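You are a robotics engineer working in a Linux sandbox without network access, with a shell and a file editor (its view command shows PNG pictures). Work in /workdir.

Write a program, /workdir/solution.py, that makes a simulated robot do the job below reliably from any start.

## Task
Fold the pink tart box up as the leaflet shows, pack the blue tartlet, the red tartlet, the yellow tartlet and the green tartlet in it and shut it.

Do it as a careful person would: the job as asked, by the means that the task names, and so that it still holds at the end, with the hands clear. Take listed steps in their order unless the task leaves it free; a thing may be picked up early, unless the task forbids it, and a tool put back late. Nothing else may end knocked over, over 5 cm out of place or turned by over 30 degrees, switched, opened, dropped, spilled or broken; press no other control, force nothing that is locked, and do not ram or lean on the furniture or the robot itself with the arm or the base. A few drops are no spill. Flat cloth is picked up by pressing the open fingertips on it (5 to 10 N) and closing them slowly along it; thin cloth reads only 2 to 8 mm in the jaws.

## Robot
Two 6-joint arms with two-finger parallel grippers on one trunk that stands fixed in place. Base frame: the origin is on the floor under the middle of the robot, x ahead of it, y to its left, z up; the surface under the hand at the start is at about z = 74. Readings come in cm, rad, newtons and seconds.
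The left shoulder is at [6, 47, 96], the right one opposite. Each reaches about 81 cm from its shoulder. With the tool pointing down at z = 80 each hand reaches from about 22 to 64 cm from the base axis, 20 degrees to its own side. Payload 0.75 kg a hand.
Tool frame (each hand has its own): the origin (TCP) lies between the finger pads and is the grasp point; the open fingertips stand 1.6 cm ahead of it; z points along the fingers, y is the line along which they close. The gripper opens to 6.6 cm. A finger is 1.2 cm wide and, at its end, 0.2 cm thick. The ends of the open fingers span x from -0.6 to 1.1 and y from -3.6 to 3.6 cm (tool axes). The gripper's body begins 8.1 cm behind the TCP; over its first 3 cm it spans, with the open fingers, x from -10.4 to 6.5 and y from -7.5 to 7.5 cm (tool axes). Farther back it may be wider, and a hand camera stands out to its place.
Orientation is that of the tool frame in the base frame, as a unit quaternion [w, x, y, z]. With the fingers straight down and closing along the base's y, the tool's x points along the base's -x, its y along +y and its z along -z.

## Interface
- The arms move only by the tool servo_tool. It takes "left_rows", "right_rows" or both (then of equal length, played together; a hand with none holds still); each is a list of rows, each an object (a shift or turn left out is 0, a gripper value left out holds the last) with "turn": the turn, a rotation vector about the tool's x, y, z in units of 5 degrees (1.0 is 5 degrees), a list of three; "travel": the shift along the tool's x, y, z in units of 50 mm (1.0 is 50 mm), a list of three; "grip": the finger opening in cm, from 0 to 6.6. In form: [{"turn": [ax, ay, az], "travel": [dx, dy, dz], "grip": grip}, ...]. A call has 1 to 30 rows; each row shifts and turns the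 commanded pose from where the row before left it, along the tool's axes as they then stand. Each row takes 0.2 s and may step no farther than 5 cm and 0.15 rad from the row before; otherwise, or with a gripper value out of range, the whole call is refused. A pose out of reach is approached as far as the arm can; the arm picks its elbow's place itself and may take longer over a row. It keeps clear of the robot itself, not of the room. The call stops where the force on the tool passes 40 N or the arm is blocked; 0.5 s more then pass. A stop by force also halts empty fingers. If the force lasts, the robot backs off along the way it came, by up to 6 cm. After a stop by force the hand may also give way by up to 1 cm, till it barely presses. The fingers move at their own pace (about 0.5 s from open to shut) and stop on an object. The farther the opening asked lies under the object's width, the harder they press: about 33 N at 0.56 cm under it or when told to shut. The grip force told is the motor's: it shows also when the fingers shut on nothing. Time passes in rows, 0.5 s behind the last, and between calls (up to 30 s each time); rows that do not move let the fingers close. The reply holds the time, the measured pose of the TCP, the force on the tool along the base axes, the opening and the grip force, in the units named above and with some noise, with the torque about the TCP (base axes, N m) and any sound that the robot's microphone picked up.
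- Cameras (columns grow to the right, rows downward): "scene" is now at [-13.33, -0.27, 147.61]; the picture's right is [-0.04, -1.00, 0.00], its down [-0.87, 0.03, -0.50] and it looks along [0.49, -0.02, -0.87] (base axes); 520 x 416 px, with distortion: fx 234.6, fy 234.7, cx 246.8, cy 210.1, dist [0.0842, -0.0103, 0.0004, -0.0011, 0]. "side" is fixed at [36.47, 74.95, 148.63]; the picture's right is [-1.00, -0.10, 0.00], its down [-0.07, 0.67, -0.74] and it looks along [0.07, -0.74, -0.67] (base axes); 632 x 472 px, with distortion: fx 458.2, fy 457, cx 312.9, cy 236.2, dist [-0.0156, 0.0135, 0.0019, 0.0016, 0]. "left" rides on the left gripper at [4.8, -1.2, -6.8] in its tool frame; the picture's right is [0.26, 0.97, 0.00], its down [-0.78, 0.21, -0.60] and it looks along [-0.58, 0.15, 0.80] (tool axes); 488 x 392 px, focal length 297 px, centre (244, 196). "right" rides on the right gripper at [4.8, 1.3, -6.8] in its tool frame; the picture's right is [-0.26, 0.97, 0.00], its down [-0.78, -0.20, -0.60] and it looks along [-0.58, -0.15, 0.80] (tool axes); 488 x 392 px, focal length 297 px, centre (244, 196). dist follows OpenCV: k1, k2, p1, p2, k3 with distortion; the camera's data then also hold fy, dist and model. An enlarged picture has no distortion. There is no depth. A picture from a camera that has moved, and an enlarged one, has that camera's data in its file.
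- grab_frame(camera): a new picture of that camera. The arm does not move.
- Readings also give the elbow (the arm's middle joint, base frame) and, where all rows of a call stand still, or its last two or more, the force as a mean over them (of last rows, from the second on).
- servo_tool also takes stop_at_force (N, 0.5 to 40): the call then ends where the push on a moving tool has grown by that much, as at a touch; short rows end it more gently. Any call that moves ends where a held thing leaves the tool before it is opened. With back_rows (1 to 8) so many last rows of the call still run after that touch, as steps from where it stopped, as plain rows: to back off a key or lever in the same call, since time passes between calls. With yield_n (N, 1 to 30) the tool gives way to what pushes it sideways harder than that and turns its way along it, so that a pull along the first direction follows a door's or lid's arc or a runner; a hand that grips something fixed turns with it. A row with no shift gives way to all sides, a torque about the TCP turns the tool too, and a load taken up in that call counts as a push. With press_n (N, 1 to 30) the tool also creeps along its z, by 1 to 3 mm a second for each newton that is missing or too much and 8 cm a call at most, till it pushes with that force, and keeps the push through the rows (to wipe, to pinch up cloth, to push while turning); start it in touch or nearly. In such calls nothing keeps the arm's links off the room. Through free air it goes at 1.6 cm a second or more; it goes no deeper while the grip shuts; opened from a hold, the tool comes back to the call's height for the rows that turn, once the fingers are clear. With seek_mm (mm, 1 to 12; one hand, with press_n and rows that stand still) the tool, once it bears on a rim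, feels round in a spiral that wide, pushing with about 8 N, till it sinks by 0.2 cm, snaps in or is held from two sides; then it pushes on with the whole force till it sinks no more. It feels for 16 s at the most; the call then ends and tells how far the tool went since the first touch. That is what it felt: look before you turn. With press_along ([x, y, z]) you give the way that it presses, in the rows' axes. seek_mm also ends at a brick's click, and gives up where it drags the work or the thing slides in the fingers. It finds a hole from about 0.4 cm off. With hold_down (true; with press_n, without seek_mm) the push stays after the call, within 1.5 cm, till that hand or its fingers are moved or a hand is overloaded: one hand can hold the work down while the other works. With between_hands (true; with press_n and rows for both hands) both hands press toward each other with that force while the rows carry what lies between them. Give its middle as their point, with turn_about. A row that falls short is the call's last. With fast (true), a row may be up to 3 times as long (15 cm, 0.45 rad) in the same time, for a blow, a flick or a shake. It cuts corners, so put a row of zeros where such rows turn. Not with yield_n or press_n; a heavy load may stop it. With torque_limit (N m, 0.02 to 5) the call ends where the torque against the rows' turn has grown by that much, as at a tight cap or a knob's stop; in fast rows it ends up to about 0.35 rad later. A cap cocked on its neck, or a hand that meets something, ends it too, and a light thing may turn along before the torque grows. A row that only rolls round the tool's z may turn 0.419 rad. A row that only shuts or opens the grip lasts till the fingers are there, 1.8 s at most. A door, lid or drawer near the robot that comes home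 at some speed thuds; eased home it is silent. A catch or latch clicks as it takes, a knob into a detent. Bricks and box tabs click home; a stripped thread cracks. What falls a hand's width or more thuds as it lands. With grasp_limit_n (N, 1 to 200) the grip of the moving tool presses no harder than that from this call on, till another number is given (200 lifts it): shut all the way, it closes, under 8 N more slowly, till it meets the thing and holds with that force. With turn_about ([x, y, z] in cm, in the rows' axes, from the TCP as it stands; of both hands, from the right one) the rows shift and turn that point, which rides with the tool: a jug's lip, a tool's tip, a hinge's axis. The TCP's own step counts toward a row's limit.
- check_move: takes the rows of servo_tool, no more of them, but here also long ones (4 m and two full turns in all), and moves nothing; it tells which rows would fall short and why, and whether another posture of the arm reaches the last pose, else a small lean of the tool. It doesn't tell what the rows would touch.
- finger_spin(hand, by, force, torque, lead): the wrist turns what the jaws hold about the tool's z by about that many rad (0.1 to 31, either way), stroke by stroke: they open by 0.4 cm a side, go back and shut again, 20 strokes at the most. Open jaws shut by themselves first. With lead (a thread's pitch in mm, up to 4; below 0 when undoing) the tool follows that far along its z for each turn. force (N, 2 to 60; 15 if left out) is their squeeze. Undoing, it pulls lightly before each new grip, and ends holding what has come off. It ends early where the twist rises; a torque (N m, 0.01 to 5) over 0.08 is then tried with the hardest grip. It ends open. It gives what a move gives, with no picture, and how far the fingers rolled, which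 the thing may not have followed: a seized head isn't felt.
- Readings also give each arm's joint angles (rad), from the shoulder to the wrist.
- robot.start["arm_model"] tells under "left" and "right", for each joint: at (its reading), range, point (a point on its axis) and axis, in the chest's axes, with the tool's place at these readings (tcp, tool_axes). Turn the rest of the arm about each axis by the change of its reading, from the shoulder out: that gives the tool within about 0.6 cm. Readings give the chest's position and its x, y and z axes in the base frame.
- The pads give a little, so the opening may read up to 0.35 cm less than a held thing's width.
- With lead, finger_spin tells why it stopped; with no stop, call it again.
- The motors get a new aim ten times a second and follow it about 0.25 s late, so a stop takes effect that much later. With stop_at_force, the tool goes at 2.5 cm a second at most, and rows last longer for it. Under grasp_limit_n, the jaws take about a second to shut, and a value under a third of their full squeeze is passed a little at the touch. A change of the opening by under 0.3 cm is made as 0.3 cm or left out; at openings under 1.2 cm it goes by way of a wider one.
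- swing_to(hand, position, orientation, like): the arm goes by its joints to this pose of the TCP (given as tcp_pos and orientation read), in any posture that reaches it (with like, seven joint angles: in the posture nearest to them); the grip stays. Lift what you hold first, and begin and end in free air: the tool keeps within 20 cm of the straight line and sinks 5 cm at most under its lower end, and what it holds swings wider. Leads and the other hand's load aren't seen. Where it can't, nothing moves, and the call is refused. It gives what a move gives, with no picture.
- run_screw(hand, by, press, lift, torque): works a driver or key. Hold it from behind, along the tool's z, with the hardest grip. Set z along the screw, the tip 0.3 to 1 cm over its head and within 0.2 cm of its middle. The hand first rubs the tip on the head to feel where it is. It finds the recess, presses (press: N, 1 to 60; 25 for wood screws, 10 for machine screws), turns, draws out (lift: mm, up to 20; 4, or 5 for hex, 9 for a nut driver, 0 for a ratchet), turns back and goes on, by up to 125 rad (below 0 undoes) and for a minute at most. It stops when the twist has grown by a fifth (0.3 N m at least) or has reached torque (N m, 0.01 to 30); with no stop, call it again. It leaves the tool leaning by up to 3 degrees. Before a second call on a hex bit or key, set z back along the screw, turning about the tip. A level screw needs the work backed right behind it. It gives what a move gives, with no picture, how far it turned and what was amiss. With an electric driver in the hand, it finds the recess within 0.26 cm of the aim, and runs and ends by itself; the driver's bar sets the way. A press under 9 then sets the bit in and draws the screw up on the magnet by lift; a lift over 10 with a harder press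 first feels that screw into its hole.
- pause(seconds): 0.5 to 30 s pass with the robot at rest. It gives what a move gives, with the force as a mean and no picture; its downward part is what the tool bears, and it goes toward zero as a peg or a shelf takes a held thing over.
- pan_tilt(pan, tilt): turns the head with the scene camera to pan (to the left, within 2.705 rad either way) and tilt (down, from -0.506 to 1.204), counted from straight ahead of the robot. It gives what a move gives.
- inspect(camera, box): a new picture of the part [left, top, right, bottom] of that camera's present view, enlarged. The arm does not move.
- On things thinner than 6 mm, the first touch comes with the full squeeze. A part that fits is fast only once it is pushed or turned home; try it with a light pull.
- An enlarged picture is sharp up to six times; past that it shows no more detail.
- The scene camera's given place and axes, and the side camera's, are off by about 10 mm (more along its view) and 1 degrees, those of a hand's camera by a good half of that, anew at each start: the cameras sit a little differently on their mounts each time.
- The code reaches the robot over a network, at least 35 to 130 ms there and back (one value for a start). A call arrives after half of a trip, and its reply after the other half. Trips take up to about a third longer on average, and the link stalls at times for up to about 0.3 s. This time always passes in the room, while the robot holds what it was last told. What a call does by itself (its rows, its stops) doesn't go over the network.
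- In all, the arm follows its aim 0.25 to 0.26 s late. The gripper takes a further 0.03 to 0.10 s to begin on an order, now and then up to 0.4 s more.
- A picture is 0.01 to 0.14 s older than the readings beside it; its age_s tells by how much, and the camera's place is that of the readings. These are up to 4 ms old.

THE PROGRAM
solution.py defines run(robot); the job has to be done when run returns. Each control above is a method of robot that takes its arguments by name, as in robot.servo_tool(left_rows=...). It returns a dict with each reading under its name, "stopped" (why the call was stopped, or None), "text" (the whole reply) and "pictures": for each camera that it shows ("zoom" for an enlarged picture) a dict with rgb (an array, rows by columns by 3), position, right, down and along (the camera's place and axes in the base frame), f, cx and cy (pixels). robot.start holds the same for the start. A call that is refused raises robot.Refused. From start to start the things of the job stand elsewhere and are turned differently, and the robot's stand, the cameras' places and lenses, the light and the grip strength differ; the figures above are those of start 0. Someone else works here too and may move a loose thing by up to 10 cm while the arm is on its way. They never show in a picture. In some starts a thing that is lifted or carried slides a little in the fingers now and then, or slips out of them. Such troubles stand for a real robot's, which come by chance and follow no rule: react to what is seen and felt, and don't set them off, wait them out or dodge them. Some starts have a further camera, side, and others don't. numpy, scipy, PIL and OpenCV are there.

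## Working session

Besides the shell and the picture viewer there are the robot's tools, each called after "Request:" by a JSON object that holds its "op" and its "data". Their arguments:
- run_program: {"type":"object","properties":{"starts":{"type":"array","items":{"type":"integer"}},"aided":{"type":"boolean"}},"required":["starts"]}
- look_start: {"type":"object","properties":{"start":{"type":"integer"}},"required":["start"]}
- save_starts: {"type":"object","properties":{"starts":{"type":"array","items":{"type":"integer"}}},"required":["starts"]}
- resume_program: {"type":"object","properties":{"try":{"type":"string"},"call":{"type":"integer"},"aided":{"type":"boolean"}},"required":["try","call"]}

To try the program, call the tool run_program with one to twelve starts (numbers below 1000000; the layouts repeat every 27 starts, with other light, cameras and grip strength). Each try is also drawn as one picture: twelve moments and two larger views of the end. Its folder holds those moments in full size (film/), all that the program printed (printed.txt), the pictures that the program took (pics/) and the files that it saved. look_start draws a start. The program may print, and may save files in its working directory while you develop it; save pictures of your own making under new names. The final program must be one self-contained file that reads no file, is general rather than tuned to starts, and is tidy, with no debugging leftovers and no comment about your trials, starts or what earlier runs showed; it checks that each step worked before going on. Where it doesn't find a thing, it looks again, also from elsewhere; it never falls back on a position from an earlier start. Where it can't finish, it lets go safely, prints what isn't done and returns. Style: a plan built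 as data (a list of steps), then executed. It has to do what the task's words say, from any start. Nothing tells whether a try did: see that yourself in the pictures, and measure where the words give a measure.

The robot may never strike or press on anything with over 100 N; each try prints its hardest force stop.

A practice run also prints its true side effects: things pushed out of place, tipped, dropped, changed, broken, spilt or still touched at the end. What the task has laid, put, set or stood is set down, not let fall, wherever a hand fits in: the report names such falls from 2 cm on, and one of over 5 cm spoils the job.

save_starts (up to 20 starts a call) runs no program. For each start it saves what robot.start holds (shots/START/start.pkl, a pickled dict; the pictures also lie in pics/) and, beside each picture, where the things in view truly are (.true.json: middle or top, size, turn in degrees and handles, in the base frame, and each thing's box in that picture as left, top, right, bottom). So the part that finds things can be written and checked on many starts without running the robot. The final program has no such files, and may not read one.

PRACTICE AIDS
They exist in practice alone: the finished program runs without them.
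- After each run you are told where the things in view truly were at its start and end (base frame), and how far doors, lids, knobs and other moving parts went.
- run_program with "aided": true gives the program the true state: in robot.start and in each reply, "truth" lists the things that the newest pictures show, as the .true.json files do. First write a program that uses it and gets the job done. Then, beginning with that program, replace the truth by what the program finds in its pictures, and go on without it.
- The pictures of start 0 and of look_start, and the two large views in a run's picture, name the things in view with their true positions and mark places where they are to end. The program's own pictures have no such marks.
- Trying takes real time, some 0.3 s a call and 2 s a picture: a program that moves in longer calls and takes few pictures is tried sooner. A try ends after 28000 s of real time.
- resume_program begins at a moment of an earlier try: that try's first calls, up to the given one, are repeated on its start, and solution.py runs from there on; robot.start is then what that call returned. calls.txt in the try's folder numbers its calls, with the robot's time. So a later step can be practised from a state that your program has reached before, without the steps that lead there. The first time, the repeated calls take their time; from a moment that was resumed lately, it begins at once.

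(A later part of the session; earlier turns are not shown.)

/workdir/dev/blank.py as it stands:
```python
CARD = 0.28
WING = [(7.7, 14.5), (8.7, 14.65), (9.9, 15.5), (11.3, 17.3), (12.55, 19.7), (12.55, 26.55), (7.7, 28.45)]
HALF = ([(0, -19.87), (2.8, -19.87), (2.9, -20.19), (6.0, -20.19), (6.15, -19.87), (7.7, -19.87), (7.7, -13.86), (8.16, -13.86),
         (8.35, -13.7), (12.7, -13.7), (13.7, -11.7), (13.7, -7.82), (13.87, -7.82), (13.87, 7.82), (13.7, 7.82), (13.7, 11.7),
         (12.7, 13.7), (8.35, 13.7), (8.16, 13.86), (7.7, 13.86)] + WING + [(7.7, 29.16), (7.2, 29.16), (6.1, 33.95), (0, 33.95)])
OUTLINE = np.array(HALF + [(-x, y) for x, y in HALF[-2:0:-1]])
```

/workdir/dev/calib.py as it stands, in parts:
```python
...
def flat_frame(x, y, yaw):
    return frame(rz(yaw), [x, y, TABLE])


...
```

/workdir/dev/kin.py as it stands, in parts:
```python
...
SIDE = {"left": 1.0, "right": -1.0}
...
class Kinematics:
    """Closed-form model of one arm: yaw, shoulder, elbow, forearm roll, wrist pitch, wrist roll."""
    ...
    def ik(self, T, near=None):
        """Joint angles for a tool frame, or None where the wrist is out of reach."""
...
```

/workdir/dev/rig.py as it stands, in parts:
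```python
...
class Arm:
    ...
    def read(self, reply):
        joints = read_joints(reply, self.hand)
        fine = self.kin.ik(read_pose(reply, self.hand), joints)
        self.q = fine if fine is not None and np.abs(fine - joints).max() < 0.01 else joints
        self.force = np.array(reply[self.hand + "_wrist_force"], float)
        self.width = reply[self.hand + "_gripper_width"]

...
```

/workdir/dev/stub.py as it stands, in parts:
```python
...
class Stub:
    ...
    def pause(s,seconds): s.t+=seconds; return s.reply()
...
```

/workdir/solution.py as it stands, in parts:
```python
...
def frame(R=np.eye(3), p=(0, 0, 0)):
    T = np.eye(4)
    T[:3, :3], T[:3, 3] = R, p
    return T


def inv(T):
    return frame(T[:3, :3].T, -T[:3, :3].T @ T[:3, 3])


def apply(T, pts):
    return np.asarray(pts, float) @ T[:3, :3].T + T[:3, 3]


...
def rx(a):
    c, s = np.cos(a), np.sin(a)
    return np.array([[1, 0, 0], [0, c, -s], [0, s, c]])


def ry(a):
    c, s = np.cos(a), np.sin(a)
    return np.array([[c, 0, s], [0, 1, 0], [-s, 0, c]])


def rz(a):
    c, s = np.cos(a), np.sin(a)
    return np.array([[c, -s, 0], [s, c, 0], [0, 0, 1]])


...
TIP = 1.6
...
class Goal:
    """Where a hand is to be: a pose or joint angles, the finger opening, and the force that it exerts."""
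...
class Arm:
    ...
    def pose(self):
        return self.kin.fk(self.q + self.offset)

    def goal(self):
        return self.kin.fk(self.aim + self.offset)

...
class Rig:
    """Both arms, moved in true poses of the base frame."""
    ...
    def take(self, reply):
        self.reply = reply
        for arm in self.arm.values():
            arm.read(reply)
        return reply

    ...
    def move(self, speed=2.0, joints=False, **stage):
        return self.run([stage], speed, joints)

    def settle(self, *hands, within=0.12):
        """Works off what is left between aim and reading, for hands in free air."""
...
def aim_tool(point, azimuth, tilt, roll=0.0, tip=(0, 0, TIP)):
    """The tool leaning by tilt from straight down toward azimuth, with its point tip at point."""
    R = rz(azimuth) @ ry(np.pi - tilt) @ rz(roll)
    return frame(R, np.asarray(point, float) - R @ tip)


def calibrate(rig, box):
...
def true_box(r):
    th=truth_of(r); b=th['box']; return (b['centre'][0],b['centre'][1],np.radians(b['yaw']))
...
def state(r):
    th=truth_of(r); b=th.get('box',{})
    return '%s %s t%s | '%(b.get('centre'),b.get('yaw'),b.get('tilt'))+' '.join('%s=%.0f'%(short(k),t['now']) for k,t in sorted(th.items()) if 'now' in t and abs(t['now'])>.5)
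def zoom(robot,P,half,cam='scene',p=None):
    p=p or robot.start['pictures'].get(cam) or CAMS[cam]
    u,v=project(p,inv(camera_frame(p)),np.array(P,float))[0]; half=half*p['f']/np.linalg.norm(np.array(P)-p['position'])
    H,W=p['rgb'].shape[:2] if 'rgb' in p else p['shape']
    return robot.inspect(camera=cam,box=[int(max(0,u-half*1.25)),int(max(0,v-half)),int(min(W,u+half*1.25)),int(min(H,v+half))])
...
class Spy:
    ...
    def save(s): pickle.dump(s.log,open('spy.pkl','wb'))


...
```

View /workdir/pics/t.png

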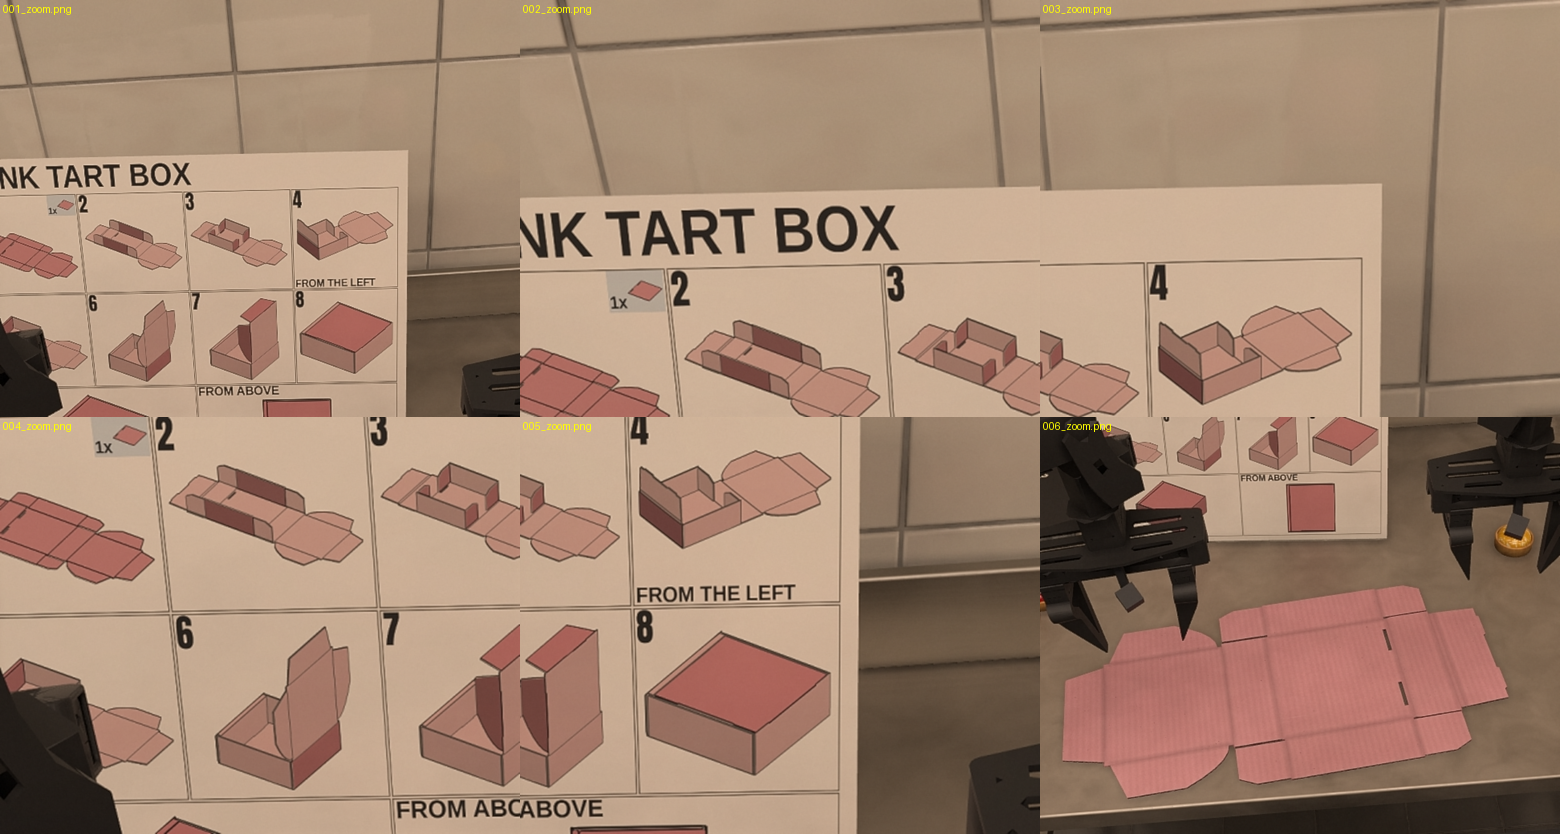

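```bash
cd /workdir; python3 - <<'E'
import json,glob,pickle
for n in range(27):
    th={}
    for f in glob.glob(f'shots/{n}/pics/*.true.json'):
        for t in json.load(open(f))['things']: th[t['name']]=t
    b=th['pink tart box']
    print(n,b['centre'][:2],b['yaw'],' '.join('%s(%.0f,%.0f)'%(k[0],*t['centre'][:2]) for k,t in sorted(th.items()) if 'tartlet' in k and 'centre' in t and not k.startswith('goal')))
E
cat runs/012_start3/calls.txt | head -5; cat dev/sheet.py
```

```text
0 [41.4, -17.4] -6.0 b(42,23) g(59,-37) r(44,36) y(29,-50)
1 [40.1, -1.3] -14.0 b(34,51) g(36,-33) r(50,41) y(58,-27)
2 [45.0, 8.9] -35.0 b(38,38) g(47,-22) r(56,46) y(32,-29)
3 [45.4, -3.6] 6.0 b(52,39) g(36,-35) r(63,36) y(67,-31)
4 [39.1, -6.8] 12.0 b(36,34) g(60,-18) r(64,28) y(32,-35)
5 [46.9, 3.8] 170.0 b(36,35) g(69,-30) r(44,38) y(41,-37)
6 [41.7, 8.2] 31.0 b(44,41) g(57,-13) r(47,51) y(50,-25)
7 [32.3, -4.8] 168.0 b(28,23) g(29,-52) r(57,16) y(53,-35)
8 [36.1, 2.3] 4.0 b(65,25) g(59,-38) r(43,42) y(35,-35)
9 [44.7, -7.7] 4.0 b(34,43) g(32,-31) r(48,48) y(51,-36)
10 [39.4, 11.0] -11.0 b(32,46) g(39,-22) r(53,52) y(27,-29)
11 [47.2, 17.1] 161.0 b(29,32) g(51,-36) r(45,45) y(58,-17)
12 [38.2, -4.5] -29.0 b(52,35) g(38,-33) r(39,41) y(48,-37)
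13 [46.7, 6.4] 16.0 b(60,31) g(60,-26) r(58,42) y(46,-28)
14 [45.1, -3.2] 16.0 b(65,41) g(55,-30) r(42,43) y(70,-20)
15 [40.9, 0.9] -10.0 b(70,37) g(65,-31) r(36,36) y(41,-30)
16 [35.0, -8.8] -34.0 b(32,23) g(45,-42) r(48,39) y(34,-40)
17 [45.2, -18.6] 12.0 b(37,25) g(56,-49) r(53,34) y(34,-40)
18 [41.6, 5.6] 14.0 b(33,49) g(42,-30) r(51,48) y(32,-24)
19 [45.3, -9.1] 11.0 b(49,30) g(40,-42) r(48,39) y(56,-43)
20 [27.7, 0.2] -12.0 b(44,37) g(52,-23) r(38,45) y(34,-32)
21 [42.4, -15.0] 28.0 b(38,26) g(65,-40) r(55,24) y(36,-38)
22 [42.6, -5.4] 4.0 b(41,35) g(63,-25) r(51,34) y(42,-34)
23 [47.2, -3.0] 21.0 b(56,22) g(31,-19) r(59,40) y(41,-24)
24 [41.1, -7.4] -7.0 b(55,38) g(57,-28) r(32,30) y(38,-37)
25 [37.1, -6.0] 5.0 b(41,36) g(42,-41) r(49,31) y(32,-40)
26 [39.4, 11.4] 36.0 b(31,47) g(43,-24) r(59,40) y(52,-22)
1 2.6 s servo_tool
2 2.7 s grab_frame
3 2.8 s grab_frame
4 6.8 s servo_tool
5 6.8 s grab_frame
import sys,glob
from PIL import Image, ImageDraw
def sheet(fs,cols=4,w=None,out='/workdir/pics/t.png',labels=None):
    ims=[Image.open(f).convert('RGB') if isinstance(f,str) else Image.fromarray(f) for f in fs]
    w=w or max(i.width for i in ims)
    ims=[i.resize((w,int(i.height*w/i.width)),Image.LANCZOS) for i in ims]; h=max(i.height for i in ims)
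    W=Image.new('RGB',(w*min(cols,len(ims)),h*((len(ims)+cols-1)//cols)))
    for k,i in enumerate(ims):
        lab=labels[k] if labels else (fs[k].split('/')[-1] if isinstance(fs[k],str) else str(k))
        ImageDraw.Draw(i).text((3,3),str(lab),fill=(255,255,0)); W.paste(i,(w*(k%cols),h*(k//cols)))
    W.save(out)
if __name__=='__main__':
    sheet(sys.argv[3:],int(sys.argv[1]),int(sys.argv[2]))
```

```bash
cd /workdir; python3 - <<'E'
import pickle
L=pickle.load(open('runs/012_start3/spy.pkl','rb'))
for i,(n,kw,r) in enumerate(L[26:38]):
    th={t['name']:t for t in r.get('truth',[])}
    print(i+27,n,len(th),th.get('pink tart box inner wall',{}).get('now'),r.get('time_s'))
print(L[30][2]['text'])
E
```

```text
27 servo_tool 16 2.3 43.7
28 inspect 16 2.4 None
29 servo_tool 16 7.5 45.8
30 inspect 16 7.5 None
31 servo_tool 16 26.1 47.5
32 inspect 16 26.5 None
33 servo_tool 16 68.1 49.2
34 inspect 16 68.5 None
35 servo_tool 16 32.7 51.5
36 inspect 16 32.4 None
37 servo_tool 16 13.4 53.2
38 inspect 16 13.2 None
time_s: 47.5
left_tcp_pos: [41.59, 3.84, 75.76]
left_orientation: [0.341, 0.49, 0.786, -0.162]
left_wrist_force: [-3.1, 4.8, 22.6]
left_moment: [-0.15, -0.06, -0.07]
left_gripper_width: 0.0
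left_gripper_force: 21.4
left_joint angles: [0.841, 0.733, 0.0, 1.782, -0.674, -0.178, 0.436]
left_elbow: [22.33, 28.72, 114.29]
right_tcp_pos: [47.88, -20.85, 81.81]
right_orientation: [-0.428, 0.903, 0.034, -0.021]
right_wrist_force: [-3.7, -10.1, 0.5]
right_moment: [-0.36, 0.05, -0.07]
right_gripper_width: 6.59
right_gripper_force: 0.1
right_joint angles: [0.243, 0.674, 0.0, 1.684, 1.133, 1.007, 2.548]
right_elbow: [28.7, -41.4, 115.7]
right joints allow a turn about the tool's z of: [0.524, -5.585]
chest position: [-0.06, 0.01, 96.01]
chest axes: [[1.0, 0.0, 0.0006], [0.0, 1.0, 0.0001], [-0.0006, -0.0001, 1.0]]
head pan, tilt: [-0.072, 0.927]
```

Request:
{"op": "save_starts", "data": {"starts": [52,79,106,133,160,187,214,241]}}

```text
shots/52: start.pkl, pics/000_scene.true.json, pics/000_right.true.json, pics/000_left.true.json, pics/000_side.true.json
shots/79: start.pkl, pics/000_scene.true.json, pics/000_right.true.json, pics/000_left.true.json, pics/000_side.true.json
shots/106: start.pkl, pics/000_scene.true.json, pics/000_right.true.json, pics/000_left.true.json, pics/000_side.true.json
shots/133: start.pkl, pics/000_scene.true.json, pics/000_right.true.json, pics/000_left.true.json, pics/000_side.true.json
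shots/160: start.pkl, pics/000_scene.true.json, pics/000_right.true.json, pics/000_left.true.json, pics/000_side.true.json
shots/187: start.pkl, pics/000_scene.true.json, pics/000_right.true.json, pics/000_left.true.json, pics/000_side.true.json
shots/214: start.pkl, pics/000_scene.true.json, pics/000_right.true.json, pics/000_left.true.json, pics/000_side.true.json
shots/241: start.pkl, pics/000_scene.true.json, pics/000_right.true.json, pics/000_left.true.json, pics/000_side.true.json
```

```bash
cd /workdir; cat > dev/mk.sh <<'E'
#!/bin/bash
cd /workdir; for f in "$@"; do if [ $f = dbg ]; then cat dev/ids.py; fi; cat dev/$f.py; echo; echo; done > solution.py
python3 -m py_compile solution.py
E
cat > dev/mkids.py <<'E'
import pickle,glob
d={}
for f in glob.glob('/workdir/shots/*/start.pkl'):
    s=pickle.load(open(f,'rb')); p=s['pictures']['scene']; d[(round(p['f'],1),round(p['cx'],1))]=int(f.split('/')[-2])
open('/workdir/dev/ids.py','w').write('IDS=%r\ndef which(robot):\n    p=robot.start["pictures"]["scene"]; return IDS.get((round(p["f"],1),round(p["cx"],1)))\n'%d)
print(len(d))
E
python3 dev/mkids.py
python3 - <<'E'
import json,glob
for n in (25,52,79,106,133):
    th={}
    for f in glob.glob(f'/workdir/shots/{n}/pics/*.true.json'):
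        for t in json.load(open(f))['things']: th[t['name']]=t
    b=th['pink tart box']; print(n,b['centre'],b['yaw'],b['size'])
E
cat > dev/e5.py <<'E'
def run(robot):
    n=which(robot); robot=Spy(robot); rig=Rig(robot); box=true_box(robot.start)
    L,R=rig.arm['left'],rig.arm['right']
    B=calibrate(rig,box); yaw=np.arctan2(B[1,0],B[0,0]); V=lambda *v:B[:3,:3]@v
    var={25:'far',52:'near',79:'front',106:'far',133:'both'}[n]
    def rep(tag,h='right',tip=(0,0,TIP),pic=None):
        a=rig.arm[h]; r=zoom(robot,apply(B,pic),16,'scene') if pic is not None else rig.reply
        print('#%d'%robot.n,tag,'aim',apply(inv(B)@a.goal(),tip).round(1),'is',apply(inv(B)@a.pose(),tip).round(1),'F',(B[:3,:3].T@a.force).round(0),state(r))
    def side(s,al,be):
        tip=(0,-s*3.3,TIP)
        def F(r,a,dz=0,y=-1):
            Rm=B[:3,:3]@rx(be)@ry(s*al)@rz(np.pi/2)@ry(np.pi)
            return frame(Rm,apply(B,[s*(8.16+r*np.cos(a)),y,r*np.sin(a)+dz+.55*abs(np.sin(be))])-Rm@tip)
        return tip,F,lambda a:V(-s*np.cos(a),0,-np.sin(a))
    r0=5.7; rr=5.0; pic=[0,0,2]; push=8
    if var in('near','both'): s=-1; tip,F,inw=side(s,.4,.3); hp=[4,1]
    if var=='far': s=1; tip,F,inw=side(s,.15 if n==25 else .3,.6); hp=[-4,1]
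    if var=='front':
        tip=(0,3.3,TIP); pic=[0,-8,2]; hp=[0,3]
        def F(r,a,dz=0):
            return aim_tool(apply(B,[0,-14.53-r*np.cos(a),r*np.sin(a)+dz+.15]),yaw+np.pi/2,0.9-.25*a,-np.pi/2,tip)
        inw=lambda a:V(0,np.cos(a),-np.sin(a)); r0=5.35; rr=4.6
    hold=lambda z:aim_tool(apply(B,hp+[z]),yaw-1.3,0.8)
    if var=='both':
        tip2,F2,inw2=side(1,.25,-.6)
        rig.move(joints=True,left=F2(r0+1.3,0,5,1),right=F(r0+1.3,0,5))
        rig.move(left=F2(r0+1.3,0,1.5,1),right=F(r0+1.3,0,1.5),speed=1); rig.settle('left','right')
        rig.run([dict(left=Goal(F2(r0+1.3,0,0,1),push=[0,0,-2]),right=Goal(F(r0+1.3,0),push=[0,0,-2]),rows=4),dict(left=Goal(F2(r0,0,0,1),push=[0,0,-2]),right=Goal(F(r0,0),push=[0,0,-2]),rows=4),dict(left=Goal(push=push*inw2(0)),right=Goal(push=push*inw(0)),rows=4)]); rep('l','left',tip2); rep('r','right',tip,pic)
        for a in (10,20,40,65,90):
            a=np.radians(a); k=push*max(0,1-a); r=r0 if a<.5 else rr
            rig.move(left=Goal(F2(r,a,0,1),push=k*inw2(a)),right=Goal(F(r,a),push=k*inw(a)),speed=.3); rep('l','left',tip2); rep('r','right',tip)
        rep('end',pic=pic); robot.save(); return
    rig.move(joints=True,left=Goal(hold(5),0),right=F(r0+1.3,0,5))
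    rig.move(left=hold(1.8),right=F(r0+1.3,0,1.5),speed=1); rig.settle('left','right')
    rig.run([dict(left=hold(.9),right=F(r0+1.3,0,0),rows=4),dict(left=Goal(push=[0,0,-16]),right=Goal(push=[0,0,-2]),rows=4)]); rep('l','left'); rep('r','right',tip)
    rig.run([dict(right=Goal(F(r0,0),push=[0,0,-2]),rows=4),dict(right=Goal(push=push*inw(0)+[0,0,-1]),rows=4)]); rep('r','right',tip,pic)
    for a in (10,20,40,65):
        a=np.radians(a); rig.move(right=Goal(F(r0 if a<.5 else rr,a),push=push*max(0,1-a)*inw(a)),speed=.3); rep('r','right',tip)
    arc=lambda r,a0,a1:rig.run([dict(right=F(r,a)) for a in np.radians(np.linspace(a0,a1,int(abs(a1-a0)/12)+2)[1:])],speed=1)
    rig.move(right=F(rr-.6,np.radians(65)),speed=.5); a=65
    for b in (92,60,30,120,80,50,155,110,80,50):
        arc(rr-.8,a,b); a=b; rep('a%d'%b,'right',tip,pic if b in(92,155) else None)
    robot.pause(seconds=10); rig.take(robot.pause(seconds=.5)); rep('wait',pic=pic)
    robot.save()
E
dev/mk.sh kin blank rig calib dbg e5; for n in 25 52 79 106 133; do python3 dev/stub.py $n 2>&1 | tail -2; done
```

```text
34
25 [37.1, -6.0, 74.1] 5.0 [16.3, 16.3, 0.3]
52 [37.1, -6.0, 74.1] 5.0 [16.3, 16.3, 0.3]
79 [37.1, -6.0, 74.1] 5.0 [16.3, 16.3, 0.3]
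106 [37.1, -6.0, 74.1] 5.0 [16.3, 16.3, 0.3]
133 [37.1, -6.0, 74.1] 5.0 [16.3, 16.3, 0.3]
#40 wait aim [ 7.6 -1.3  3.9] is [ 7.6 -1.3  3.9] F [ 0. -0. -0.] [37.1, -6.0, 74.1] 5.0 t0 | 
== stub 25 time 67 calls 24 pics 14
#40 wait aim [-7.8 -1.4  4.6] is [-7.8 -1.4  4.6] F [ 1. -0. -0.] [37.1, -6.0, 74.1] 5.0 t0 | 
== stub 52 time 67 calls 24 pics 14
    raise Failed(f"the {hand} arm does not reach {np.round(target[:3, 3])}")
<run_path>.Failed: the right arm does not reach [ 38. -18.  81.]
    raise Failed(f"the {hand} arm does not reach {np.round(target[:3, 3])}")
<run_path>.Failed: the right arm does not reach [50. -7. 76.]
    raise Failed(f"the {hand} arm does not reach {np.round(target[:3, 3])}")
<run_path>.Failed: the left arm does not reach [49. -3. 81.]
```

```bash
cd /workdir; cat > /tmp/t1.py <<'E'
import sys; sys.path.insert(0,'dev')
for f in 'kin blank rig calib'.split(): exec(open(f'dev/{f}.py').read())
np.set_printoptions(precision=2,suppress=True,linewidth=200)
B=flat_frame(37.1,-6,np.radians(5)); yaw=np.radians(5)
K={h:Kinematics(h) for h in SIDE}
for roll,ty in((-np.pi/2,3.3),(np.pi/2,-3.3)):
  for tilt in (.9,.6,.3):
    print(roll,tilt,K['right'].ik(aim_tool(apply(B,[0,-12,3]),yaw+np.pi/2,tilt,roll,(0,ty,1.6))))
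for h,bes in(('right',(.4,.6,.8)),('left',(-.4,-.6,-.8,-1))):
 for al in(.1,.2,.3):
  for be in bes:
    Rm=B[:3,:3]@rx(be)@ry(al)@rz(np.pi/2)@ry(np.pi)
    print(h,al,be,K[h].ik(frame(Rm,apply(B,[15.2,0,.3])-Rm@[0,-3.3,1.6])))
E
python3 /tmp/t1.py
```

```text
-1.5707963267948966 0.9 [0.4  0.54 2.05 1.41 0.85 2.29]
-1.5707963267948966 0.6 [0.54 0.48 1.97 0.99 0.66 2.8 ]
-1.5707963267948966 0.3 [ 0.67  0.51  1.83  0.4   0.68 -2.86]
1.5707963267948966 0.9 [ 0.4   0.54  2.05  1.41  0.85 -0.85]
1.5707963267948966 0.6 [ 0.54  0.48  1.97  0.99  0.66 -0.35]
1.5707963267948966 0.3 [0.67 0.51 1.83 0.4  0.68 0.29]
right 0.1 0.4 [ 0.63  1.06  0.89  0.44  1.11 -1.23]
right 0.1 0.6 [ 0.58  1.02  1.05  0.71  0.99 -1.49]
right 0.1 0.8 [ 0.52  1.03  1.14  0.99  0.97 -1.77]
right 0.2 0.4 [ 0.62  1.16  0.68  0.46  1.31 -1.21]
right 0.2 0.6 [ 0.56  1.1   0.88  0.69  1.17 -1.44]
right 0.2 0.8 [ 0.5   1.1   0.99  0.93  1.13 -1.69]
right 0.3 0.4 None
right 0.3 0.6 [ 0.54  1.22  0.64  0.68  1.37 -1.38]
right 0.3 0.8 [ 0.49  1.2   0.78  0.88  1.3  -1.61]
left 0.1 -0.4 None
left 0.1 -0.6 [0.73 1.23 0.61 0.58 0.99 2.11]
left 0.1 -0.8 [0.69 1.15 0.87 0.93 0.81 1.74]
left 0.1 -1 [0.66 1.16 1.   1.32 0.78 1.35]
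left 0.2 -0.4 None
left 0.2 -0.6 None
left 0.2 -0.8 [0.66 1.24 0.7  0.9  0.98 1.8 ]
left 0.2 -1 [0.63 1.22 0.85 1.22 0.93 1.45]
left 0.3 -0.4 None
left 0.3 -0.6 None
left 0.3 -0.8 [0.64 1.41 0.34 0.86 1.21 1.93]
left 0.3 -1 [0.61 1.33 0.63 1.14 1.09 1.57]
```

```bash
cd /workdir; sed -i 's/side(s,.15 if n==25 else .3,.6)/side(s,.15 if n==25 else .25,.7)/; s/yaw+np.pi\/2,0.9-.25\*a,-np.pi\/2,tip)/yaw+np.pi\/2,0.9-.15*a,np.pi\/2,tip)/; s/tip=(0,3.3,TIP); pic=\[0,-8,2\]/tip=(0,-3.3,TIP); pic=[0,-8,2]/; s/side(1,.25,-.6)/side(1,.15,-.9)/' dev/e5.py;  dev/mk.sh kin blank rig calib dbg e5; for n in 25 52 79 106 133; do python3 dev/stub.py $n 2>&1 | tail -1; done
```

```text
== stub 25 time 68 calls 24 pics 14
== stub 52 time 67 calls 24 pics 14
== stub 79 time 66 calls 24 pics 14
== stub 106 time 68 calls 24 pics 14
== stub 133 time 42 calls 13 pics 12
```

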